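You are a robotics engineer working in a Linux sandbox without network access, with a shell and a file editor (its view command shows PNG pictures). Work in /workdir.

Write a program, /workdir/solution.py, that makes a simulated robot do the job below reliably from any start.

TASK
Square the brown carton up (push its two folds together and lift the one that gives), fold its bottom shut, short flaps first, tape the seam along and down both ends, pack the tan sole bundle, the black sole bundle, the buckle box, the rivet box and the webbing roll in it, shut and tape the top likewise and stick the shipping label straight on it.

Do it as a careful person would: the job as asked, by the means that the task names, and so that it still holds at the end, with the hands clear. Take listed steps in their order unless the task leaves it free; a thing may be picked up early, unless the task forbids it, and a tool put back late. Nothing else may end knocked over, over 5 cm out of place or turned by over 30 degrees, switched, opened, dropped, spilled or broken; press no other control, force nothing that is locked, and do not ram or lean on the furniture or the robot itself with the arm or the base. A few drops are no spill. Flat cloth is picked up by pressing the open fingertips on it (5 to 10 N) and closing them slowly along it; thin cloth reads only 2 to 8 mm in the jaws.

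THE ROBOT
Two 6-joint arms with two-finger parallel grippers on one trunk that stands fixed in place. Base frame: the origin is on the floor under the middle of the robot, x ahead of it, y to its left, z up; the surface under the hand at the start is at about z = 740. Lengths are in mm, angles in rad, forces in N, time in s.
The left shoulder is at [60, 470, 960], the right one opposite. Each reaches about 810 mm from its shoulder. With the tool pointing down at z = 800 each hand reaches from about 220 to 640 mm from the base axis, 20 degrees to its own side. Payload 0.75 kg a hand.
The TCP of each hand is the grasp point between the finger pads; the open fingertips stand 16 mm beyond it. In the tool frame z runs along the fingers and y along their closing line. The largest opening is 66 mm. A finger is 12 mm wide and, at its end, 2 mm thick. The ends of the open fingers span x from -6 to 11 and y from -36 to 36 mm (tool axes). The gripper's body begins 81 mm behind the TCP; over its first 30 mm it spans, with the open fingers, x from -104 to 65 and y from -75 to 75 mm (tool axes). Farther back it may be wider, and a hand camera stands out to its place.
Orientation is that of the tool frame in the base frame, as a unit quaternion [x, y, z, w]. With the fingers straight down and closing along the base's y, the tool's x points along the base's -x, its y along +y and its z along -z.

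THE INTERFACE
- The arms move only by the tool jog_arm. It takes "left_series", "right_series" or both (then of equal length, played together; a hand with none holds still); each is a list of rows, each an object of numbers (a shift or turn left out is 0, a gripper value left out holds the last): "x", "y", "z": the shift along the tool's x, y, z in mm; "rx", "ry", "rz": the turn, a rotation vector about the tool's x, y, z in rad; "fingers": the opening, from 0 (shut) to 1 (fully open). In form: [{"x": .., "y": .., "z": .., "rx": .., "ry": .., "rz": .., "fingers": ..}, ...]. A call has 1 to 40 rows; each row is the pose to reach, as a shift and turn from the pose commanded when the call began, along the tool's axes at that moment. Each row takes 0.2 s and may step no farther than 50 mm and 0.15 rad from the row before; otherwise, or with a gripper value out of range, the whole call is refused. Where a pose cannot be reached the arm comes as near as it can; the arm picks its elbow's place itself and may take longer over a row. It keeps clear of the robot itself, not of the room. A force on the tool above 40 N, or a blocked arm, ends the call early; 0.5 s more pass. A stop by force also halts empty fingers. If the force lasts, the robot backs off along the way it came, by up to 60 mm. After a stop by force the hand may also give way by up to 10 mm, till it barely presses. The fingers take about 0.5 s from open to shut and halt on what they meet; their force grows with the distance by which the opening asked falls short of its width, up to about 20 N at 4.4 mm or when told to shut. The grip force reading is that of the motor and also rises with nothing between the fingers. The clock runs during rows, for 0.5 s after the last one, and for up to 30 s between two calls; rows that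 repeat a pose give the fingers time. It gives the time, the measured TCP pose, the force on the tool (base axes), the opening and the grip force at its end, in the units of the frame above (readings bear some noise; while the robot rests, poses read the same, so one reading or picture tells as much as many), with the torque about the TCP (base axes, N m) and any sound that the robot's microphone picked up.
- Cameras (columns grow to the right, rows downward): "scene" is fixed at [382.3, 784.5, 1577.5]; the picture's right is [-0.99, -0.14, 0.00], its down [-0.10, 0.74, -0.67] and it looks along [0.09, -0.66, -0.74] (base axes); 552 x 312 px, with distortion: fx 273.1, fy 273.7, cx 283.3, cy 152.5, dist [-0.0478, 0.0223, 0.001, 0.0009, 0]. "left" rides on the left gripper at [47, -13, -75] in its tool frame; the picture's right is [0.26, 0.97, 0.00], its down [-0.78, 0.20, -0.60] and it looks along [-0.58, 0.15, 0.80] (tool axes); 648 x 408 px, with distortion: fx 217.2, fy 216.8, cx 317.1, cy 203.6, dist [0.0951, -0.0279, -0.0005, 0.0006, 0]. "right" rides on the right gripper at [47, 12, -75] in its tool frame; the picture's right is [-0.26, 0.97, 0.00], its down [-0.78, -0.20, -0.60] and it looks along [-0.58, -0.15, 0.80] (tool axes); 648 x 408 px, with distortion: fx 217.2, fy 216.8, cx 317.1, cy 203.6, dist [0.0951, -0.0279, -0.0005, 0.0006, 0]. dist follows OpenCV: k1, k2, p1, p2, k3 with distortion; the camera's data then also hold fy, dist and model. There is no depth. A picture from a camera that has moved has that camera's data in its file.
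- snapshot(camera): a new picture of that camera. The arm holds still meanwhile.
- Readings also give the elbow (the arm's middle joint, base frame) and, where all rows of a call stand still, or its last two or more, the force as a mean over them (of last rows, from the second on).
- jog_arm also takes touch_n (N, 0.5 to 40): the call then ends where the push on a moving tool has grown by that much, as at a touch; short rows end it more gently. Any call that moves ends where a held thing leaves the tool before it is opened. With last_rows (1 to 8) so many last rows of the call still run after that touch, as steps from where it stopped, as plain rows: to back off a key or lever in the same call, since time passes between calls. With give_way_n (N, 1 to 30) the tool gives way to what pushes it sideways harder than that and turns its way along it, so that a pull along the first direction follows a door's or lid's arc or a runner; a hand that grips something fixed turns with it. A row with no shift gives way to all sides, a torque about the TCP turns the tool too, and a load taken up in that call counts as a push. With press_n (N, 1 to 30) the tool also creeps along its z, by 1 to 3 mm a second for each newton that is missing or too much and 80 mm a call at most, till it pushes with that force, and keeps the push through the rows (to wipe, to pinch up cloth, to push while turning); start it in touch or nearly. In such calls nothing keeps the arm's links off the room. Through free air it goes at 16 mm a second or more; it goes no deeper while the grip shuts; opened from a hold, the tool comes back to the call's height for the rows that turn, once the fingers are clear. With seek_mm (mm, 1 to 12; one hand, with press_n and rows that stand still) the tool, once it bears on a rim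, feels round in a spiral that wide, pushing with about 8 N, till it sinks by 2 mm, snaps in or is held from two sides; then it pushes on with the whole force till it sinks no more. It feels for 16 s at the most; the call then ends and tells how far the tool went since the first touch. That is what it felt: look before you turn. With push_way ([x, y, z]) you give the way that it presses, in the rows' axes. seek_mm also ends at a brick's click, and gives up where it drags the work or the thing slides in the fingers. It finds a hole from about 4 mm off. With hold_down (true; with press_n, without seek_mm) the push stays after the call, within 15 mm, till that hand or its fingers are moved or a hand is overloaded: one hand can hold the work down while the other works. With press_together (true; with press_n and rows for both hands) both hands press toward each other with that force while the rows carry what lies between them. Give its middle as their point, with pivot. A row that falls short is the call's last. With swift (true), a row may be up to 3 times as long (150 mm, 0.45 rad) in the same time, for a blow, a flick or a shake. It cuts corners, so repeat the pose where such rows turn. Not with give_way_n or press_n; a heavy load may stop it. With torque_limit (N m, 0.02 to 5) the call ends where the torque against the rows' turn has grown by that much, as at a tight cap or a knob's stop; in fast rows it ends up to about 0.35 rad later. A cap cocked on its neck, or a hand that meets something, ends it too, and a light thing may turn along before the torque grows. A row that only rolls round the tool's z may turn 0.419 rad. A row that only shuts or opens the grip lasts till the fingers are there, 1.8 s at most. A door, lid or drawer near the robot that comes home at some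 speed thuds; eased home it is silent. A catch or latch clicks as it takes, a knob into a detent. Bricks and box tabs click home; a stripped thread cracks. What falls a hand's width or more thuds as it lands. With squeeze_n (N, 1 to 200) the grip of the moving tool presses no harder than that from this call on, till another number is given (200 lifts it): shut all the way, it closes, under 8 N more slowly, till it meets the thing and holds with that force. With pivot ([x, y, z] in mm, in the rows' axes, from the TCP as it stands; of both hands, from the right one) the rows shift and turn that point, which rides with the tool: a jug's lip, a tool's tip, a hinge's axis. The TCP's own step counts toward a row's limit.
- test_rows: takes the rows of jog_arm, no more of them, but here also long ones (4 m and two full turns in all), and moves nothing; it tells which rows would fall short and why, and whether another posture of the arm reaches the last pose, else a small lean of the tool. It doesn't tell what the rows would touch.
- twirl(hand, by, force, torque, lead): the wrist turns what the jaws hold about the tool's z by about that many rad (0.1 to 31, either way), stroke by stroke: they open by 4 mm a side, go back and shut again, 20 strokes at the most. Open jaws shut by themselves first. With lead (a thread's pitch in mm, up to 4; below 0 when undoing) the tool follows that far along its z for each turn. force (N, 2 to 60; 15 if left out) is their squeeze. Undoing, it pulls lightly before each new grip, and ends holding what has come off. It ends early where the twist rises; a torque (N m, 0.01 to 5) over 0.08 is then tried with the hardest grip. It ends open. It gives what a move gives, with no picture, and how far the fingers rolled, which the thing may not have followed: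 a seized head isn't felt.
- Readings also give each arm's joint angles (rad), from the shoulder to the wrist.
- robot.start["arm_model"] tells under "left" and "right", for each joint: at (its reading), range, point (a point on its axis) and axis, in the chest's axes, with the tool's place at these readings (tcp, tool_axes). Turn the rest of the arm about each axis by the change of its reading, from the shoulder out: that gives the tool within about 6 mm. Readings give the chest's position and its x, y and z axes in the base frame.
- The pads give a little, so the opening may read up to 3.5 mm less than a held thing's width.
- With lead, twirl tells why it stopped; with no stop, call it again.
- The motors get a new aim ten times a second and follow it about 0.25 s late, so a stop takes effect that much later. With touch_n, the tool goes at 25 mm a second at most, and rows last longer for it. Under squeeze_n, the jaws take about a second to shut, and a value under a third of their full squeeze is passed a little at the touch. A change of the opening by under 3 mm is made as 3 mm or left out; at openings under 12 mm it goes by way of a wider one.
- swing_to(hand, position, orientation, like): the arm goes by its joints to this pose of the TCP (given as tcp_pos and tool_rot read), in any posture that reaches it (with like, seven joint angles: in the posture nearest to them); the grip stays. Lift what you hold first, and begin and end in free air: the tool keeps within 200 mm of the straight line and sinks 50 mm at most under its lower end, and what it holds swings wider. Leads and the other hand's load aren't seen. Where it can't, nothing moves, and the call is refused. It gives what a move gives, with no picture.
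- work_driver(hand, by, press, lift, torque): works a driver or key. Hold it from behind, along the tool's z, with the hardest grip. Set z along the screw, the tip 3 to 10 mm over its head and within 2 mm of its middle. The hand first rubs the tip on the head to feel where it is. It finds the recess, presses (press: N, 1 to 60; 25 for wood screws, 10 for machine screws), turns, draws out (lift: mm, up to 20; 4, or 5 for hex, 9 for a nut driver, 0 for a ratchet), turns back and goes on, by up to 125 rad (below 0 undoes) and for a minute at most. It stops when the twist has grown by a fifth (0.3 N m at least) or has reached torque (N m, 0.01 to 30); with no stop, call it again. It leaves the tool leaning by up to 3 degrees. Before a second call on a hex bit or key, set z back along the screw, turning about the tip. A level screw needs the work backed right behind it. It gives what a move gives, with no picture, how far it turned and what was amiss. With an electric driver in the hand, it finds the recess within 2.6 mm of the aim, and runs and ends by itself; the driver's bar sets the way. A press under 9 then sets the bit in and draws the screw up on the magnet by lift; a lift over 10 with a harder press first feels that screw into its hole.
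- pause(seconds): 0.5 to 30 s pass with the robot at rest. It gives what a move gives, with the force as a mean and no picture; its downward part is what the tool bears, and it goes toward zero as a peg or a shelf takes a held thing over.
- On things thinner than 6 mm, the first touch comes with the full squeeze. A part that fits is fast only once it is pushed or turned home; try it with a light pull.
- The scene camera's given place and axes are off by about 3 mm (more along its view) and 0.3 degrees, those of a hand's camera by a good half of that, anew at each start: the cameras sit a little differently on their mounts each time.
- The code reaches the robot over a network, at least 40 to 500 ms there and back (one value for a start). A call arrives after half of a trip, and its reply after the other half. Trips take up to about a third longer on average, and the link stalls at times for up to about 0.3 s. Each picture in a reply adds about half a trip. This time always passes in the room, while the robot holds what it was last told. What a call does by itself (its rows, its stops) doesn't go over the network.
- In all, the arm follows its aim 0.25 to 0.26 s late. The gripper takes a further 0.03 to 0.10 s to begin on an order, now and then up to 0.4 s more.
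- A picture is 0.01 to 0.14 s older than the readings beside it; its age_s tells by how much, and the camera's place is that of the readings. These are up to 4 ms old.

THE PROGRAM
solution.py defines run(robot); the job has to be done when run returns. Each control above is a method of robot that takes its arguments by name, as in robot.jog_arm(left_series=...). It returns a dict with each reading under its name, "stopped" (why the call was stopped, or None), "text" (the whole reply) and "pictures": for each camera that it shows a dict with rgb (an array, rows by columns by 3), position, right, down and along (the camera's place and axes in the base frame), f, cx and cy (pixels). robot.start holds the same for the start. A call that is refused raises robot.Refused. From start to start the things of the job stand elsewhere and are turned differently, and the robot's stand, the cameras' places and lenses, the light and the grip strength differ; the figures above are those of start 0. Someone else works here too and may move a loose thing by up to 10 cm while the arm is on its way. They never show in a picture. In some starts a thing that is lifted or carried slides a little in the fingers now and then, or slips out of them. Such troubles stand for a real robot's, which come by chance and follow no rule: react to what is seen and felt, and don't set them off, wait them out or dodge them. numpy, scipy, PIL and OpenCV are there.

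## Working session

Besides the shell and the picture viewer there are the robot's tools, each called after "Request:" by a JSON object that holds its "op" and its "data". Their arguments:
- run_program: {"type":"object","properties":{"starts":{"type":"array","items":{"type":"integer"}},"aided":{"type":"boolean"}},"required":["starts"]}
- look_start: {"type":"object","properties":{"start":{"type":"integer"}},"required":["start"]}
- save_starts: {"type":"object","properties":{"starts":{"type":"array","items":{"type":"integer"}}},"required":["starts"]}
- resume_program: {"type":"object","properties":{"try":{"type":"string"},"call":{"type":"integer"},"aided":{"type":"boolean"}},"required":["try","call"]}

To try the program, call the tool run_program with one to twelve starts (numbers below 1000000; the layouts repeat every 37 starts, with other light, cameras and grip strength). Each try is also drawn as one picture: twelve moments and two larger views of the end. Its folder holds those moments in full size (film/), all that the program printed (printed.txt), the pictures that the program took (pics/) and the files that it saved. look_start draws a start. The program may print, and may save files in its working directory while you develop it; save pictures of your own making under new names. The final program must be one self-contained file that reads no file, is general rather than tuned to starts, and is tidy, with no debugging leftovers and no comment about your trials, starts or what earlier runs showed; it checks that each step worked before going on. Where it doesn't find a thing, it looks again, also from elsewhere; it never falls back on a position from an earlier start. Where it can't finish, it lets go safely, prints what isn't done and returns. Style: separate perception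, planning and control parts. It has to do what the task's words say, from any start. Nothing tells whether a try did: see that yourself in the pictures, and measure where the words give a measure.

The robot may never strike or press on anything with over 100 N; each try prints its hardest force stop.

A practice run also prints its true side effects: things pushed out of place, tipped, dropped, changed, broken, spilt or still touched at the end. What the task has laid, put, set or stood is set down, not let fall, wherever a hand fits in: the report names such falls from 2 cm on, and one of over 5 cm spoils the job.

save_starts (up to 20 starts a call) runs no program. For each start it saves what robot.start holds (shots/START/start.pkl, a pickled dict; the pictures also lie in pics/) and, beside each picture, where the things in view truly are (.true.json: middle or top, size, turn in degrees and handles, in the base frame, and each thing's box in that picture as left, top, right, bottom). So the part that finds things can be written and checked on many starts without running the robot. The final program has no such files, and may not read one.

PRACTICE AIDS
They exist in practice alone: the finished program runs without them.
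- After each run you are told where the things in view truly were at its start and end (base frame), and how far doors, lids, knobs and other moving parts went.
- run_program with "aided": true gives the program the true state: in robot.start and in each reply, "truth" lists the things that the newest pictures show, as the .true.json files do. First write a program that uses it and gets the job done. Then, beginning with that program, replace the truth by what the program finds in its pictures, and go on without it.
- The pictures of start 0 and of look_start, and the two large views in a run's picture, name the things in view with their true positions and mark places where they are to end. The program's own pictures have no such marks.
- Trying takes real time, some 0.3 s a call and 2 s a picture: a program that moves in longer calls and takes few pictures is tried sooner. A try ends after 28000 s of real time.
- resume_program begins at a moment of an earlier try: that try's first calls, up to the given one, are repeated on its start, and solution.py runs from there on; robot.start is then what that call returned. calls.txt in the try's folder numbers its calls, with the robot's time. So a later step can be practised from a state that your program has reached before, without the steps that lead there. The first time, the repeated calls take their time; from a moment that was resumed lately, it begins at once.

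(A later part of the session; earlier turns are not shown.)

```bash
cd /workdir && ls runs | tail -20 && wc -l src/*.py && cat lg2.sh b.sh && cat src/job.py
```

```text
074_start14
074_start18
074_start22
074_start28
074_start6
075_start14
076_start14
077_start0
077_start14
077_start18
077_start6
078_start0
079_start0
080_start6
081_start42
081_start56
081_start59
081_start62
081_start65
081_start67
   249 src/control.py
   207 src/dev.py
    94 src/dev0.py
   134 src/dev_old.py
   841 src/job.py
   199 src/kin.py
   774 src/percept.py
   542 src/plan.py
  3040 total
#!/bin/bash
# lg2.sh RUN from to [grep -v pattern]
awk -v a=$2 -v b=$3 '$1>=a && $1<=b' runs/$1/log.txt | sed 's/  */ /g' | cut -d' ' -f2,5- | grep -v "${4:-zzzz}" | cut -c1-${W:-210}
#!/bin/bash
# build dev solution: parts + dev + stdin
cd /workdir; cat > exp.py; cat src/kin.py $(ls src/percept.py src/plan.py 2>/dev/null) src/control.py $(ls src/job.py 2>/dev/null) src/dev.py exp.py > solution.py


# ======================================================================
# Looking
# ======================================================================

SURVEY = [(380, 400, 1060, 0, 0, 0), (400, 110, 950, 20, -90, -30), (500, 110, 890, 20, -30, -30), (400, 110, 890, 0, -120, 90),
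          (350, 230, 890, 40, 0, 0), (500, 350, 950, 40, -30, 120), (350, 350, 890, 40, -150, 30)]
FROM_ABOVE = [(330, 80, 180), (260, 70, 90), (330, 72, 0), (400, 75, 270)]
FROM_THE_SIDES = [{'left': (380, 35, 85), 'right': (380, 30, 110)}, dict.fromkeys(SIDE, (450, 60, 130))]


def look_from(rig, side, target, distance, elevation, azimuth):
    arm = rig.arms[side]
    obstacles = rig.bench.obstacles() + rig.arms[OTHER[side]].boxes()
    rig.travel(side, lookout(side, target, distance, elevation, azimuth, obstacles, arm.load), None if arm.holds else 66)


def survey(rig):
    """Calibrate the arms and cameras on what lies on the table, and note where it lies."""
    views = []
    for left, right in zip(range(7), (0, 4, 5, 6, 1, 2, 3)):
        rig.move(leaning('left', *SURVEY[left]), leaning('right', *SURVEY[right]), free=True, fingers=66)
        views += [rig.look(camera) for camera in ('left', 'right', 'scene')[:2 if left % 3 else 3]]
    rig.eyes.find_rolls(views)
    found = rig.calibrate(views, search_table(views), (24, 18, 12, 8, 5, 3))
    rig.bench = Bench(found)
    for side, board in rig.bench.boards.items():
        steep = []
        for way in FROM_ABOVE[:2]:
            look_from(rig, side, place(board, (0, 0, 50)), *way)
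            steep.append(rig.look(side))
        found.update(search_things(steep, BELONGS[side], rig.bench, board[:3, 3]))
        views += steep
    found['flat'] = right_way_round(views, found['flat'])
    rig.bench = Bench(rig.calibrate(views, found, (8, 5, 3, 3)))
    for name in BELONGS['left'] + BELONGS['right']:
        if name not in rig.bench.places:
            look_for(rig, name)


def look_for(rig, name):
    """Search for a thing from above its board, and then from above the table between the boards."""
    bench = rig.bench
    side = 'left' if name in BELONGS['left'] else 'right'
    board, between_boards = bench.boards[side][:3, 3], vec(bench.carton.x, bench.carton.y + 170 * SIDE[side], TABLE_Z)
    for middle, way in [(middle, way) for way in FROM_ABOVE for middle in (board, between_boards)]:
        with suppress(Trouble):
            look_from(rig, side, middle + vec(0, 0, 50), *way)
            found = search_things([rig.look(side)], [name], bench, middle)
            if found:
                return bench.places.update(found)
    raise Trouble(f'the {name} is not to be seen')


def home_in(rig, side, name, choose_grip, opening):
    """Bring a hand down to just above a thing, watching that thing on the way; returns the chosen cant and grip."""
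    bench = rig.bench
    for _ in range(4):
        if name not in bench.places:
            look_for(rig, name)
        aimed, taking = bench.places[name], choose_grip()
        expect(taking is not None, f'the hand has no room to take the {name}')
        grip = taking[0] @ taking[1]
        rig.travel(side, shift(z=105) @ aimed @ grip, opening)
        for height in (105, 45):
            rig.go(side, shift(z=height) @ bench.places[name] @ grip, speed=100, free=True)
            seen = refine([rig.look(side)], name, bench.places.pop(name))
            if seen is None:
                break
            bench.places[name] = bench.grounded(name, seen)
            if np.linalg.norm((seen - aimed)[:3, 3]) > 15:
                break
        else:
            return taking
    raise Trouble(f'the {name} does not stay where it was seen')


def carton_views(rig, *sides):
    """Pictures from some hands and the fixed camera, with what the hands hold blanked."""
    held = [place(arm.pose, box) for arm in rig.arms.values() for box in arm.load]
    return [rig.look(camera).without(held) for camera in (*sides, 'scene')]


def inspect(rig):
    """Look at the carton from three sides, unless that was the last thing done; notes and returns how it stands."""
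    bench = rig.bench
    if bench.seen_at == rig.reply['t']:
        return bench.carton
    for ways in FROM_THE_SIDES:
        for side, way in ways.items():
            look_from(rig, side, bench.carton.middle, *way)
        views = carton_views(rig, *SIDE)
        for expected in dict.fromkeys((bench.carton, bench.last_seen)):
            carton, agreement = find_carton([view.without(bench.things(*bench.packed)) for view in views], expected)
            if agreement > 0.58:
                bench.carton = bench.last_seen = carton
                bench.views, bench.seen_at = views, rig.reply['t']
                return carton
    raise Trouble('the carton is not to be made out')


def confirm(rig, *sides):
    """Make sure from close by that the carton is still where it was seen."""
    for view in carton_views(rig, *sides):
        expect(card_share(view.without(rig.bench.things()), rig.bench.carton) > 0.6, 'the carton has moved')


# ======================================================================
# Handling
# ======================================================================

NO_PUSH = dict.fromkeys(SIDE, (0, 0, 0))


def make_way(rig, side, T):
    """Take a hand away if it is near where the other one is to go."""
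    if gap(np.concatenate([hand_points(T, 66), hand_points(T @ shift(z=-55), 66)]), rig.arms[side].boxes()) < 30:
        rig.travel(side, home(side))


def approach(rig, poses, width):
    """Bring both hands, one after the other, to poses in free air beside the carton."""
    make_way(rig, 'right', poses['left'])
    for side in SIDE:
        rig.travel(side, poses[side], width)
    rig.settle(*SIDE)
    confirm(rig, *SIDE)


def pinch(rig, side, T, opening=30.0):
    """Go to a flap and shut the fingers on it."""
    rig.travel(side, T @ shift(z=-52), opening)
    rig.settle(side)
    confirm(rig, side)
    rig.go(side, T, speed=80, free=True)
    rig.grip(**{side: 0})
    expect(1.2 < rig.arms[side].width < 6, f'the {side} hand has missed the flap')


def release(rig, *sides, opening=18.0, back=50.0):
    """Open the fingers and draw them back."""
    rig.set_down = {}
    rig.grip(**dict.fromkeys(sides, opening))
    rig.move(**{side: rig.arms[side].goal @ shift(z=-back) for side in sides}, speed=100, push=NO_PUSH)


def shift_flat(rig, goal, force=6.0):
    """Take the flat carton between the hands by two opposite edges and slide it to another place."""
    bench = rig.bench
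    way, lifted = sliding_way(bench, goal)
    holds = ((-90, 25), (90, -25)) if lifted else [(turn, along) for turn in (0, -90, 90, 180) for along in (0, -35, 35, -75, -110)]
    shares = [{side: [(side, *hold, lean) for lean in (0, 20, -20, 35, -35)] for side in SIDE} for hold in holds]
    hands = choose_both(shares, lambda option: [edge_hook(option[0], stage, *option[1:]) for stage in way],
                        [bench.obstacles('carton')] * len(way), dict.fromkeys(SIDE, 66), 10, 'shift the carton')

    def both(stages, off=0.0, up=0.0):
        return {side: [shift(z=up) @ edge_hook(side, stage, *hands[side][1:], off) for stage in stages] for side in SIDE}

    def pushes(stage):
        return {side: place(rz(stage.yaw + hands[side][1]), (0, -SIDE[side] * force, 0)) for side in SIDE}

    def at(stage, off, up):
        return {side: poses[0] for side, poses in both([stage], off, up).items()}

    approach(rig, at(way[0], 10, 40), 66)
    rig.move(**at(way[0], 10, 16), speed=80, free=True)
    rig.rehearse(at(way[0], 12, 3), at(way[0], 5, 0))
    rig.move(**at(way[0], -1, 0), speed=15)
    rig.move(**at(way[0], -1, 0), push=pushes(way[0]))
    for stage in way:
        bench.carton, rig.set_down = stage, at(stage, -1, 0)
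        rig.move(**at(stage, -1, 48 * lifted), speed=60, push=pushes(stage))
        expect(np.linalg.norm(rig.arms['left'].lag + rig.arms['right'].lag) < 24, 'the flat carton has caught on something')
    rig.set_down = {}
    rig.move(**at(goal, -1, 0), speed=30)
    rig.move(**at(goal, 7, 0), speed=40, push=NO_PUSH)
    rig.move(**at(goal, 8, 40))


def open_tube(rig):
    """Push the two folds together, lift the right one, and bend the tube far past square so that it stays open."""
    tube, left, right = rig.bench.carton, rig.arms['left'], rig.arms['right']
    slide, shear = np.clip((tube.y + 170) / 138, 0.5, 1), max(tube.shear, 2)
    C = tube.frame @ shift(y=slide * WIDTH * (1 - cos(shear)))

    def hooks(back_off, up=0.0):
        return {side: shift(z=up) @ T for side, T in zip(SIDE, opening_stage(C, shear, heights, slide, back_off))}

    def span():
        return np.linalg.norm(place(left.pose, (0, 33, TIP)) - place(right.pose, (0, -33, TIP)))

    def follow(angles, forces, speed, rows=2):
        for angle, force in zip(angles, forces):
            if angle >= shear:
                L, R, way = opening_stage(C, angle, heights, slide)
                rig.move(L, R, speed=speed, rows=rows, push={'left': -force * way * (1, 1, 0), 'right': force * way})

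    wide = np.clip(hook_room(rig.bench, tube), 7, 13)
    for heights in ((2, 8.5), (1.5, 10), (1, 7), (3, 8.5)):
        approach(rig, hooks(wide, 40), 66)
        rig.move(**hooks(wide, 16), speed=80, free=True)
        rig.rehearse(hooks(wide, 3), hooks(5))
        rig.move(**hooks(-1.5), speed=12)
        follow((shear,), (8,), 10, rows=5)
        before = span()
        if abs(before - np.hypot(LENGTH + WIDTH * cos(shear), WIDTH * sin(shear))) < 8:
            follow((4, 6, 10, 13, 16, 23, 30), (12, 16, 18, 18, 17, 16, 15), 40)
            if shear > 15 or before - 25 < span() < before - 3:
                break
            follow((16, 10, shear), (12, 10, 4), 40)
        rig.move(**{side: [hooks(5)[side], hooks(wide, 40)[side]] for side in SIDE}, speed=40, push=NO_PUSH)
    else:
        raise Trouble('neither fold gives')
    follow((45, 60, 72, 82), (15, 14, 12, 10), 60)
    C = C @ shift(y=9 - slide * WIDTH * (1 - cos(82)))
    lean = choose('right', range(0, 31, 6), lambda lean: [notch(C, angle, lean) for angle in (96, 115, 134)], [], 66,
                  what='bend the tube')

    def lean_on(angle, down, across, **other_hand):
        pushes = {'right': place(rz(tube.yaw), (0, across, -down)), **dict.fromkeys(other_hand, (0, 0, 0))}
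        rig.move(right=notch(C, angle, lean), **other_hand, speed=50, rows=3, push=pushes)

    lean_on(88, 20, 7)
    lean_on(96, 20, 6, left=shift(*place(rz(tube.yaw), (0, 12, 4))) @ left.goal @ shift(z=-25))
    rig.bench.carton = Tube(*C[:2, 3], tube.yaw, 96)
    rig.travel('left', home('left'))
    rig.bench.carton = rig.bench.carton.changed(shear=56)
    for stage in ((106, 16, 4), (118, 12, 3), (134, 11, 2)):
        lean_on(*stage)
    rig.wait(5)
    for stage in ((115, 8, 1), (95, 6, 1), (75, 4, 1), (60, 2, 0), (48, 0, 0)):
        lean_on(*stage)
    rig.go('right', [shift(y=-10, z=up) @ right.goal for up in (15, 90)], free=True)


def stand_carton(rig, spot):
    """Take the empty carton by a long flap and stand it where another one stands; a lying tube opens further as it hangs."""
    bench, carton = rig.bench, rig.bench.carton
    lying = isinstance(carton, Tube)
    hanging = carton.changed(shear=max(carton.shear, 80)) if lying else carton
    goal = spot.changed(carton.flaps, shear=hanging.shear)

    def way(option):
        name, grip, swerve = option
        about = shift(*place(inv(hanging.crease(name)), hanging.middle))
        start, end = (stage.crease(name) @ about for stage in (carton, goal))
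        high = shift(z=930 - start[2, 3] if lying else 15) @ start, shift(z=45 if lying else 15) @ end
        stages = [turned(between(*high, share, 0), swerve * sin(180 * share)) for share in np.linspace(0, 1, 16 if lying else 4)]
        return [on_flap(carton, name, ry(-9 * lying) @ grip)] + [T @ inv(about) @ ry(carton.flaps[name]) @ grip
                                                                 for T in stages + [shift(z=8) @ end, shift(z=-2) @ end]]

    def checked(option):
        poses = way(option)
        return [poses[0] @ shift(z=-52), *poses, poses[-1] @ shift(z=-50)]

    def grips(side):
        return [(name, grip, SIDE[side] * (tilt - 15) * lying) for tilt in (25, 35, 15, 45, 55) for name in (('back',) if lying else LONG)
                for along in ((45, 15, -15, -45) if lying else (0,)) for grip in flap_grips(carton, name, side, along * SIDE[side], 44, (tilt,))]

    obstacles = [bench.obstacles()] * 2 + [bench.obstacles('carton')] * 19
    side, option = choose_hand({side: grips(side) for side in ('right', 'left')}, checked, obstacles, 54, 'take the carton')
    poses = way(option)
    rig.travel(OTHER[side], home(OTHER[side]))
    pinch(rig, side, poses[0], 54 if lying else 40)
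    rig.set_down = {side: poses[1::-1]}
    rig.go(side, poses[1:-2], speed=120, free=True)
    rig.set_down, bench.carton = {side: poses[-2:]}, goal
    expect(rig.arms[side].width > 1.2, 'the carton has slipped from the fingers')
    rig.go(side, poses[-2], speed=50)
    rig.go(side, poses[-1], speed=25)
    release(rig, side, opening=30)


def bend(rig, angles, rest, force, alongs=(0,), width=0.0):
    """Push the long flaps, one with each hand, to some angles in turn; they are expected to come to rest at `rest`."""
    carton = rig.bench.carton
    strokes = list(zip([carton.flaps] + [dict.fromkeys(LONG, angle) for angle in angles], angles))

    def stroke(start, end, shares):
        way = np.sign(end - start['front'])
        return [(carton.changed({name: start[name] + k * (end - start[name]) for name in LONG}), way) for k in shares]

    def pose(stage, option, off=0.0):
        (bent, way), (name, along, pointing) = stage, option
        along += place(inv(carton.crease(name)), carton.middle)[1]
        return pressing(bent, name, bent.flaps[name], pointing, way, along, off=off, width=width)

    def both(stages, off=0.0):
        return {side: [pose(stage, hands[side], off)[0] for stage in stages] for side in SIDE}

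    checked = [stage for start, end in strokes for stage in stroke(start, end, (0, 0.5, 1))]
    shares = [{side: [(name, along, T) for T in (astride() if width else pointings((15, 30, 45)))] for side, name in zip(SIDE, order)}
< truncated lines 330-522 >
...top with the right fingertips, so that it does not slide."""
    rig.set_down = {'right': [shift(z=8) @ T, shift(z=60) @ T]}
    rig.go('right', shift(z=12) @ T, speed=40)
    rig.go('right', T, speed=30)
    rig.go('right', T, push={'right': (0, 0, -force)})


def lift_off(rig, *way):
    """Take the right hand off the carton and on by a shift in the rim's frame."""
    T, rig.set_down = rig.arms['right'].goal, {}
    rig.go('right', shift(z=8) @ T, speed=40, push=NO_PUSH)
    rig.go('right', shift(*rig.bench.carton.rim[:3, :3] @ way) @ T)


def steady(rig, T):
    """Bring the shut right hand in from the side and hold the carton down with it."""
    rig.travel('right', shift(*rig.bench.carton.rim[:3, :3] @ (0, -30, 50)) @ T, 0)
    hold_down(rig, T)


class Taping:
    """Runs the gun up the right end, along the seam and down the left end while the right hand holds the carton.

    The tape rips audibly as it comes off the roll and snaps as it is cut."""

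    WALL, TOP = LENGTH / 2 + CARD + ROLLER, ROLLER + 2.5

    def __init__(self, rig):
        self.rig, self.bench, self.rim = rig, rig.bench, rig.bench.carton.rim

    def at(self, along, height, lean):
        return self.rim @ gun_at(along, height, lean) @ inv(self.rig.arms['left'].held)

    def lag(self):
        """How far the roller is from where it was sent, in the rim's frame."""
        arm = self.rig.arms['left']
        return ((arm.pose - arm.goal) @ arm.held)[:3, 3] @ self.rim[:3, :3]

    def roll(self, stations, speed, forward=0.0, up=0.0):
        """Take the roller through (along, height, lean) with a push; returns what was heard."""
        self.rig.go('left', [self.at(*station) for station in stations], speed=speed,
                    push={'left': self.rim[:3, :3] @ (forward, 0, up)})
        return self.rig.reply['text']

    def press_on_end(self, along, height, lean, forward, up=0.0):
        """Set the roller on an end wall and go on until tape comes off; returns how far along that was."""
        self.roll([(along, height, lean)], 20)
        for along in along + np.sign(forward) * vec(0, 4, 8):
            if 'rip' in self.roll([(along, height, lean)], 20, forward, up):
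                break
        return along

    def shut_flaps(self):
        ahead = choose('right', [self.rim @ shift(along, 0, 5) @ rz(42) @ tool((0, 0, 0), (sin(tilt), 0, -cos(tilt)), (1, 0, 0))
                                 for tilt in (42, 52) for along in (70, 50)],
                       lambda T: [shift(z=70) @ T, T], self.bench.obstacles('carton'), 66, what='hold the flaps down')
        self.rig.travel('right', shift(z=70) @ ahead, 66)
        self.rig.settle('right')
        confirm(self.rig, 'right')
        hold_down(self.rig, ahead)
        self.bench.carton = self.bench.carton.changed(dict.fromkeys(WALLS, 90.0))

    def up(self):
        self.rig.travel('left', self.at(-150, -43, 0))
        self.rig.go('left', self.at(-138, -43, 0), speed=40, free=True)
        self.rig.settle('left')
        wall = self.press_on_end(-self.WALL, -43, 0, 9)
        self.roll([(wall, -20, 0)], 30, 9, 2)
        self.roll([(wall, 2, 0)], 30, 6, 2)
        self.roll([(-121, 12, 2), (-112, 18, 4)], 25, 2)
        for along in (-96, -84):
            self.roll([(along, 19, 5)], 30)
            self.roll([(along, self.TOP, 5)], 25, 0, -9)
            self.roll([(-70, self.TOP, 5)], 30, 0, -10)
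            if self.lag()[0] > -18:
                return
            self.roll([(-108, 24, 5)], 40)
        raise Trouble('the roller does not get over the edge')

    def along(self):
        passing = [box for along in (-75, -20, 40) for box in boxes_of('gun', self.rim @ gun_at(along, 14, 8))]
        beside = choose('right', steadying(self.bench.carton), lambda T: [T], self.bench.obstacles() + passing, 0, 20, 'hold the carton')
        lift_off(self.rig, 10, -120, 25)
        steady(self.rig, beside)
        self.roll([(0, self.TOP, 10), (90, self.TOP, 35)], 50, 0, -9)
        self.roll([(108, self.TOP, 60)], 30, 0, -8)

    def down(self):
        self.roll([(120, 11, 74)], 25, 0, -5)
        for wall in self.WALL + vec(0, 10, 20):
            self.roll([(wall + 8, 6, 77), (wall + 8, -12, 77)], 30)
            if self.lag()[2] < 12:
                break
        wall = self.press_on_end(wall, -12, 77, -10, -2)
        self.roll([(wall, -36, 77)], 15, -10, -2)
        self.roll([(wall, -36, 50)], 40, -5)
        for lean in (42, 37, 32, 27):
            wall += np.clip(self.lag()[0] + 9, -10, 0)
            if 'snap' in self.roll([(wall + 0.4 * (44 - lean), -37, lean)], 25, -6):
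                break
        self.roll([(self.WALL + 32, -37, lean)], 40)

    def run(self):
        for stage in (self.shut_flaps, self.up, self.along, self.down):
            stage()
        lift_off(self.rig, 0, -30, 50)


def peel_label(rig):
    """Pinch the label's loose end and draw it off its feeder."""
    bench, arm = rig.bench, rig.arms['left']
    seen = None
    if 'label' in bench.places:
        look_from(rig, 'left', bench.places['label'][:3, 3], 190, 70, 180)
        seen = refine([rig.look('left')], 'label', bench.places.pop('label'))
    if seen is None:
        look_for(rig, 'label')
    bench.feeder = E = bench.places.setdefault('label', seen)
    rig.travel('left', E @ LABEL_GRIP @ shift(z=-45), 24)
    rig.settle('left')
    rig.go('left', E @ LABEL_GRIP, speed=40, free=True)
    rig.settle('left')
    rig.grip(left=0)
    arm.carry('label', inv(LABEL_GRIP) @ shift(-44) @ ry(24) @ shift(44))
    del bench.places['label']
    rig.go('left', [E @ shift(back, 0, up) @ LABEL_GRIP for back, up in ((-15, 4), (-35, 12), (-55, 30), (-70, 55), (-70, 100))],
           speed=30)


def lay_label(rig):
    """Set the hanging label's free end on the carton's top, lay the rest down after it and slip the fingers out."""
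    carton, arm = rig.bench.carton, rig.arms['left']
    rig.travel('left', label_at(carton, -25, 115, 20))
    rig.go('left', label_at(carton, -25, 100, 20), free=True)
    rig.settle('left')
    confirm(rig, 'right')
    rig.go('left', [label_at(carton, *station) for station in ((-25, 78, 20), (-37, 60, 20), (-48, 38, 20), (-54, 22, 22), (-56, 12, 24))],
           speed=30)
    arm.carry()
    rig.go('left', label_at(carton, -56, 17, 24), fingers=14, rows=4)
    rig.go('left', label_at(carton, -76, 17, 24), speed=20)
    rig.go('left', label_at(carton, -100, 30, 24), speed=30)


def wipe_label(rig, label, force=5.0):
    """Stroke the label down with the shut fingertips, from its middle towards its ends, while the carton is held."""
    lanes = [[(0, across), (way * 52, across)] for across in (0, 15, -15, 30, -30) for way in (1, -1)]

    def pose(pointing, spot, off=0.0):
        return touching(pointing, place(label, (*spot, 0)), vec(0, 0, -1), off)

    beside = choose('right', steadying(rig.bench.carton), lambda T: [T], rig.bench.obstacles(), 0, 20, 'hold the carton')
    pointing = choose('left', pointings((0, 15, 30)), lambda pointing: [pose(pointing, lane[1], 12) for lane in lanes[-4:]],
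                      rig.bench.obstacles() + hand_boxes(beside, 16), 0, what='wipe the label')
    make_way(rig, 'left', beside)
    steady(rig, beside)
    rig.travel('left', pose(pointing, (0, 0), 25), 0)
    rig.go('left', pose(pointing, (0, 0)), speed=30)
    rig.go('left', pose(pointing, (0, 0)), push={'left': (0, 0, -force)})
    rig.go('left', [pose(pointing, spot) for lane in lanes for spot in (*lane, lane[0])], speed=70)
    rig.go('left', pose(pointing, lanes[-1][0], 30), speed=60, push=NO_PUSH)
    lift_off(rig, 0, -30, 50)


# ======================================================================
# The job.  Each step begins with a look, so that it can be taken up again after trouble.
# ======================================================================

def square_up(rig):
    bench = rig.bench
    tube = inspect(rig) if rig.again else bench.carton
    if isinstance(tube, Tube) and tube.shear < 40:
        for _ in range(4):
            goal = opening_place(bench, tube)
            if tube.shear > 8 or tube.near(goal, 18, 8) and hook_room(bench, tube) > min(5, hook_room(bench, goal) - 4):
                break
            shift_flat(rig, goal)
            tube = inspect(rig)
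        open_tube(rig)
        expect(inspect(rig).shear > 35, 'the tube has fallen flat again')
    if isinstance(bench.carton, Tube):
        stand_carton(rig, folding_place(bench, Carton(0, 0, 0, 80)))
        expect(not isinstance(inspect(rig), Tube), 'the carton has not been stood up')


def put_in_place(rig, spot):
    """See to it that the empty carton stands at a place."""
    for _ in range(2):
        if not inspect(rig).near(spot, 12, 6):
            stand_carton(rig, spot)


def longs_folded(carton):
    """Whether the long flaps lean in far enough to keep the short ones down."""
    least, most = sorted(carton.flaps[name] for name in LONG)
    return least > 10 and most > 32


def take_to_taping(rig):
    """See to it that the long flaps are folded and the carton stands where the gun can follow its seam."""
    carton = inspect(rig)
    goal = taping_place(rig.bench, carton)
    if not longs_folded(carton) or not carton.near(goal, 25, 6.5):
        fold_long_flaps(rig, goal)
        expect(longs_folded(inspect(rig)), 'a long flap has sprung back')


def fold_shut(rig):
    bench = rig.bench
    if max(inspect(rig).flaps[name] for name in LONG) < 25 and not bench.packed:
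        put_in_place(rig, folding_place(bench, bench.carton))
    for name in SHORT:
        flaps = inspect(rig).flaps
        if flaps[name] < 50:
            if rig.again or not all(-14 < flaps[long] < 3 for long in LONG):
                bend(rig, (20, -15), -4, 4, width=54)
                inspect(rig)
            rig.again = False
            fold_short_flap(rig, name)
            expect(inspect(rig).flaps[name] > 50, f'the {name} short flap has sprung back')
    take_to_taping(rig)


def bare_spots(rig):
    """How many places along the seam and down its ends show no tape, and how many show some."""
    carton = inspect(rig)
    contrasts = tape_contrasts(rig.bench.views, carton)
    return np.sum(contrasts < 0.2), np.sum(contrasts >= 0.2)


def is_shut(rig):
    return min(inspect(rig).flaps[name] for name in LONG) > 75 and bare_spots(rig)[1] > 1


def tape_seam(rig):
    bench = rig.bench
    for _ in range(2):
        if not is_shut(rig):
            bench.carton = bench.carton.changed({name: min(bench.carton.flaps[name], 52) for name in LONG})
            take_to_taping(rig)
            if min(inspect(rig).flaps[name] for name in LONG) < 47:
                bend(rig, (92,), 51, 7, (35, -35))
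                inspect(rig)
        elif not bare_spots(rig)[0]:
            return
        if not rig.arms['left'].holds:
            pick_up(rig, 'left', 'gun', lambda: (np.eye(4), GUN_GRIP), 46, 200)
        check_gun(rig)
        Taping(rig).run()
        put_back(rig, 'left')
    expect(is_shut(rig), 'the tape does not hold the seam')
    if bare_spots(rig)[0]:
        print('Not done: the tape seems to leave a part of a seam bare')


def turn_over(rig):
    carton = inspect(rig)
    if carton.legs:
        spot = packing_place(rig.bench)
        flip(rig, [spot] + [free_place(rig.bench, spot, (x, -45, yaw)) for yaw in (90, 102, 114) for x in (380, 420)])
        expect(not inspect(rig).legs, 'the carton has not been turned over')


def open_wide(rig):
    put_in_place(rig, packing_place(rig.bench))
    if max(inspect(rig).flaps[name] for name in LONG) > -32:
        bend(rig, (-80,), -41, 6, width=36)
        expect(max(inspect(rig).flaps[name] for name in LONG) < -28, 'the long flaps have sprung back')


def pack(rig):
    bench = rig.bench
    if rig.again:
        inspect(rig)
    rig.travel('left', home('left'))
    for name in GOODS:
        in_hand = rig.arms['right'].holds == name
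        if name in bench.packed or not in_hand and name in bench.taken and name not in bench.places and is_packed(rig, name):
            continue
        if not in_hand:
            pick_up(rig, 'right', name, lambda: packing_grip(bench, name, bench.carton)[0], 66, 12)
        put_in(rig)
        expect(is_packed(rig, name), f'the {name} is not to be seen in the carton')


def label_on_top(rig):
    """The label's pose on the carton's top, or None."""
    carton = inspect(rig)
    return refine(rig.bench.views, 'label', carton.rim @ shift(-5, LABEL_ACROSS - 2, CARD / 2), (16, 10, 6, 3))


def stick_label(rig):
    label = label_on_top(rig)
    if label is None:
        if not rig.arms['left'].holds:
            peel_label(rig)
        lay_label(rig)
        label = label_on_top(rig)
    expect(label is not None, 'the label is not on the carton')
    wipe_label(rig, label)
    label = label_on_top(rig)
    if label is None or abs(wrap(heading(label) - rig.bench.carton.yaw, 180)) > 6:
        print('Not done: the label does not seem to be straight')


def clear_hands(rig):
    for side in SIDE:
        rig.travel(side, home(side))


def recover(rig):
    """After trouble: set down what the hands hold, but for the label, and draw them back."""
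    way_down, rig.set_down = rig.set_down, {}
    with suppress(Trouble):
        if len(way_down) < 2:
            rig.move(**{side: arm.goal for side, arm in rig.arms.items()}, push={side: (0, 0, 0) for side in SIDE if side not in way_down})
        if way_down:
            rig.move(**way_down, speed=60, push=NO_PUSH if len(way_down) == 1 else None)
    for side, arm in reversed(rig.arms.items()):
        with suppress(Trouble):
            if arm.holds not in (None, 'label'):
                rig.wait(1.5)
                if arm.width > 12:
                    put_back(rig, side)
                    continue
                arm.carry()
            if not arm.holds:
                release(rig, side, opening=min(66, arm.width + 16))


STEPS = [('finding the things', survey), ('squaring the carton up', square_up), ('folding the bottom shut', fold_shut),
         ('taping the bottom', tape_seam), ('turning the carton over', turn_over), ('opening the top wide', open_wide),
         ('packing the goods', pack), ('shutting the top', fold_shut), ('taping the top', tape_seam),
         ('sticking the label on', stick_label)]


def carry_out(rig, step, tries=4):
    for attempt in range(tries):
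        try:
            rig.again = attempt > 0
            step(rig)
            return True
        except Trouble as trouble:
            print(f'Trouble: {trouble}')
            recover(rig)
    return False


def run(robot):
    rig = Rig(robot)
    for done, (_, step) in enumerate(STEPS):
        if not carry_out(rig, step):
            print('Not done:', ', '.join(what for what, _ in STEPS[done:]))
            break
    if rig.bench:
        carry_out(rig, clear_hands)
```

```bash
cd /workdir && sed -n 325,525p src/job.py
```

```text
                      bench.obstacles(name) + hand_boxes(grip, 0), 0, what='fold its short flap')
    make_way(rig, name, grip)
    pinch(rig, holder, grip)
    rig.travel(name, pose(pointing, *arc[0], 20)[0], 0)
    rig.settle(name)
    rig.go(name, [pose(pointing, *stage)[0] for stage in arc[:-3]], speed=60)
    rig.go(name, [pose(pointing, *stage)[0] for stage in arc[-3:]], speed=60, push={name: 10 * pose(pointing, *arc[-1])[1]})
    rig.wait(2.5)
    rig.go(name, [pose(pointing, *stage)[0] for stage in ((105, 32), (80, 32), (50, 32))], speed=90, push=NO_PUSH)
    release(rig, holder)
    bench.carton = carton.changed({name: 73.0}, shear=88.0)


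def fold_long_flaps(rig, goal):
    """Hold the short flaps down, fold the long ones over them, and take the carton by them to another place."""
    bench, carton = rig.bench, rig.bench.carton
    way = [carried(carton, goal, share) for share in (1 / 3, 2 / 3, 1)]
    first, grips, angles, wedging = plan_long_flaps(bench, way)
    second = OTHER[first]

    def rolled(side, angle=None, stage=carton, lift=0.0):
        return shift(z=lift) @ on_flap(stage, LONG_FLAP[side], grips[side], angle)

    def roll(side, start, end, stage=carton):
        rig.go(side, [rolled(side, angle, stage) for angle in np.linspace(start, end, int(abs(end - start) / 15) + 2)[1:]], speed=60)

    make_way(rig, second, rolled(first))
    pinch(rig, first, rolled(first))
    if wedging:
        rig.travel(second, wedge(carton, *wedging, 60), 56)
        rig.go(second, wedge(carton, *wedging, 32), free=True)
        rig.settle(second)
        rig.go(second, wedge(carton, *wedging, -18), speed=40)
        roll(first, carton.flaps[LONG_FLAP[first]], 45)
        rig.go(second, wedge(carton, *wedging, 70), speed=100, fingers=40)
    roll(first, 45, angles[first])
    bench.carton = carton.changed({LONG_FLAP[first]: angles[first], 'left': 85, 'right': 85})
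    pinch(rig, second, rolled(second))
    roll(second, carton.flaps[LONG_FLAP[second]], angles[second])
    rig.set_down = {side: rolled(side, angles[side]) for side in SIDE}
    rig.move(**{side: rolled(side, angles[side], lift=10) for side in SIDE}, speed=40,
             push=dict.fromkeys(SIDE, (0, 0, 0.5 if carton.legs else 3.0)))
    rig.move(**{side: [rolled(side, angles[side], stage, 10) for stage in way] for side in SIDE}, speed=100)
    rig.set_down, bench.carton = {}, goal.changed({'front': 37, 'back': 37, 'left': 85, 'right': 85})
    rig.move(**{side: rolled(side, angles[side], goal) for side in SIDE}, speed=40, push=NO_PUSH)
    roll(second, angles[second], LETTING_GO[second], goal)
    roll(first, angles[first], 70, goal)
    rig.wait(2)
    roll(first, 70, LETTING_GO[first], goal)
    for side in SIDE:
        release(rig, side, opening=22, back=40)


def flip(rig, goals, force=8.0):
    """Take the carton between the hands by two opposite corners, roll it half a turn and stand it on its taped bottom."""
    bench, carton = rig.bench, rig.bench.carton
    plans = []
    for goal in goals:
        plans.append((goal, *plan_flip(bench, carton, goal)))
        if plans[-1][-1] > 0.35:
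            break
    goal, stages, hands, comfort = max(plans, key=lambda plan: plan[-1])
    expect(comfort > 0, 'the hands have no room to turn the carton over')
    start, end = stages[0][0], stages[-1][0]

    def both(stages, off=0.0):
        return {side: [flipping(carton, stage, hands[side], off) for stage in stages] for side in SIDE}

    def pushes(stage):
        return {side: -SIDE[side] * force * stage[0][:3, 0] + vec(0, 0, 0.6) for side in SIDE}

    approach(rig, {side: poses[0] for side, poses in both(stages[:1], 30).items()}, 66)
    rig.move(**both(stages[:1]), speed=40)
    rig.move(**both(stages[:1]), push=pushes(stages[0]))
    expect(abs((rig.arms['left'].lag - rig.arms['right'].lag) @ start[:3, 0]) < 18, 'the hands have missed the corners')
    for k in (2, 4, 6, 8):
        rig.set_down = both(stages[k - 1::-1] if k < 6 else stages[k - 1:])
        bench.carton = carton if k < 6 else goal
        rig.move(**both(stages[k - 1:k + 1]), speed=100, push=pushes(stages[k]))
    rig.set_down = both(stages[-1:])
    rig.move(**both([(shift(z=12) @ end, 180)]), speed=80)
    rig.set_down = {}
    rig.move(**both([(shift(z=-2) @ end, 180)]), speed=25)
    rig.move(**both(stages[-1:], 30), speed=60, push=NO_PUSH)


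def pick_up(rig, side, name, choose_grip, opening, squeeze):
    bench, arm = rig.bench, rig.arms[side]
    cant, grip = home_in(rig, side, name, choose_grip, opening)
    T, way_up = bench.places[name] @ cant @ grip, lifting_way(bench, name, bench.places[name] @ cant, grip)
    rig.go(side, shift(z=30) @ T, speed=60, free=True)
    rig.settle(side)
    rig.go(side, T, speed=60, free=True)
    expect(np.linalg.norm(arm.lag) < 9, f'the fingers have landed on the {name}')
    rig.grip(squeeze, **{side: 0})
    expect(17 < arm.width < (27 if name == 'gun' else 62), f'the fingers have missed the {name}')
    arm.carry(name, inv(grip), way_up)
    bench.taken[name] = bench.places.pop(name)
    rig.go(side, way_up, speed=60)


def check_gun(rig):
    """See with the right camera how the gun sits in the left hand."""
    arm = rig.arms['left']
    expect(arm.width > 15, 'the gun has slipped from the fingers')
    for way in ((300, 15, 118), (330, 20, 95)):
        look_from(rig, 'right', place(arm.pose @ arm.held, (-130, 45, 0)), *way)
        seen = gun_in_hand([rig.look('right')], arm.pose @ arm.held)
        if seen is not None:
            if np.linalg.norm((seen - arm.pose @ arm.held)[:3, 3]) > 4:
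                arm.held = inv(arm.pose) @ seen
            return
    expect(rig.again, 'the gun has twisted in the fingers')


def put_back(rig, side):
    """Lay the gun, or one of the goods, down where it was taken from."""
    arm = rig.arms[side]
    T, *way_up = arm.way_up
    rig.travel(side, way_up[-1])
    rig.settle(side)
    rig.go(side, [*way_up[:0:-1], shift(z=8) @ T], speed=60)
    rig.go(side, shift(z=-3) @ T, speed=20)
    rig.bench.places[arm.holds] = rig.bench.taken[arm.holds]
    arm.carry()
    rig.go(side, T, rows=2)
    rig.grip(**{side: min(66, arm.width + 24)})
    rig.go(side, shift(z=50) @ T, speed=80)


def put_in(rig):
    """Lower what the right hand holds into the carton until it bears on something, and let it go."""
    bench, arm, name = rig.bench, rig.arms['right'], rig.arms['right'].holds
    above, *way, put = packing_way(bench, name, inv(arm.held))
    rig.travel('right', above)
    rig.settle('right')
    confirm(rig, 'right')
    rig.go('right', way[0], speed=100, free=True)
    for T in (between(*way, 0.5), way[1], put):
        rig.go('right', T, speed=40)
        if arm.lag[2] > 8:
            break
    expect(arm.width > 15, f'the {name} has slipped from the fingers')
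    arm.carry()
    rig.grip(right=min(66, arm.width + 14))
    rig.go('right', [T @ shift(z=-25), above], free=True)


def is_packed(rig, name):
    """Look into the carton for one of the goods, and note it if it is there."""
    bench = rig.bench
    for way in (None, *FROM_ABOVE[:2]):
        if way:
            look_from(rig, 'right', bench.carton.rim[:3, 3], *way)
        if lies_in(rig.look('right'), bench.carton, name):
            bench.packed[name] = inv(bench.carton.rim) @ slot(bench.carton, name)
            return True
    return False


def hold_down(rig, T, force=17.0):
    """Lean on the carton's top with the right fingertips, so that it does not slide."""
    rig.set_down = {'right': [shift(z=8) @ T, shift(z=60) @ T]}
    rig.go('right', shift(z=12) @ T, speed=40)
    rig.go('right', T, speed=30)
    rig.go('right', T, push={'right': (0, 0, -force)})


def lift_off(rig, *way):
    """Take the right hand off the carton and on by a shift in the rim's frame."""
    T, rig.set_down = rig.arms['right'].goal, {}
    rig.go('right', shift(z=8) @ T, speed=40, push=NO_PUSH)
    rig.go('right', shift(*rig.bench.carton.rim[:3, :3] @ way) @ T)


def steady(rig, T):
    """Bring the shut right hand in from the side and hold the carton down with it."""
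    rig.travel('right', shift(*rig.bench.carton.rim[:3, :3] @ (0, -30, 50)) @ T, 0)
    hold_down(rig, T)


class Taping:
    """Runs the gun up the right end, along the seam and down the left end while the right hand holds the carton.

    The tape rips audibly as it comes off the roll and snaps as it is cut."""

    WALL, TOP = LENGTH / 2 + CARD + ROLLER, ROLLER + 2.5

    def __init__(self, rig):
        self.rig, self.bench, self.rim = rig, rig.bench, rig.bench.carton.rim

    def at(self, along, height, lean):
        return self.rim @ gun_at(along, height, lean) @ inv(self.rig.arms['left'].held)

    def lag(self):
        """How far the roller is from where it was sent, in the rim's frame."""
        arm = self.rig.arms['left']
        return ((arm.pose - arm.goal) @ arm.held)[:3, 3] @ self.rim[:3, :3]

    def roll(self, stations, speed, forward=0.0, up=0.0):
        """Take the roller through (along, height, lean) with a push; returns what was heard."""
```

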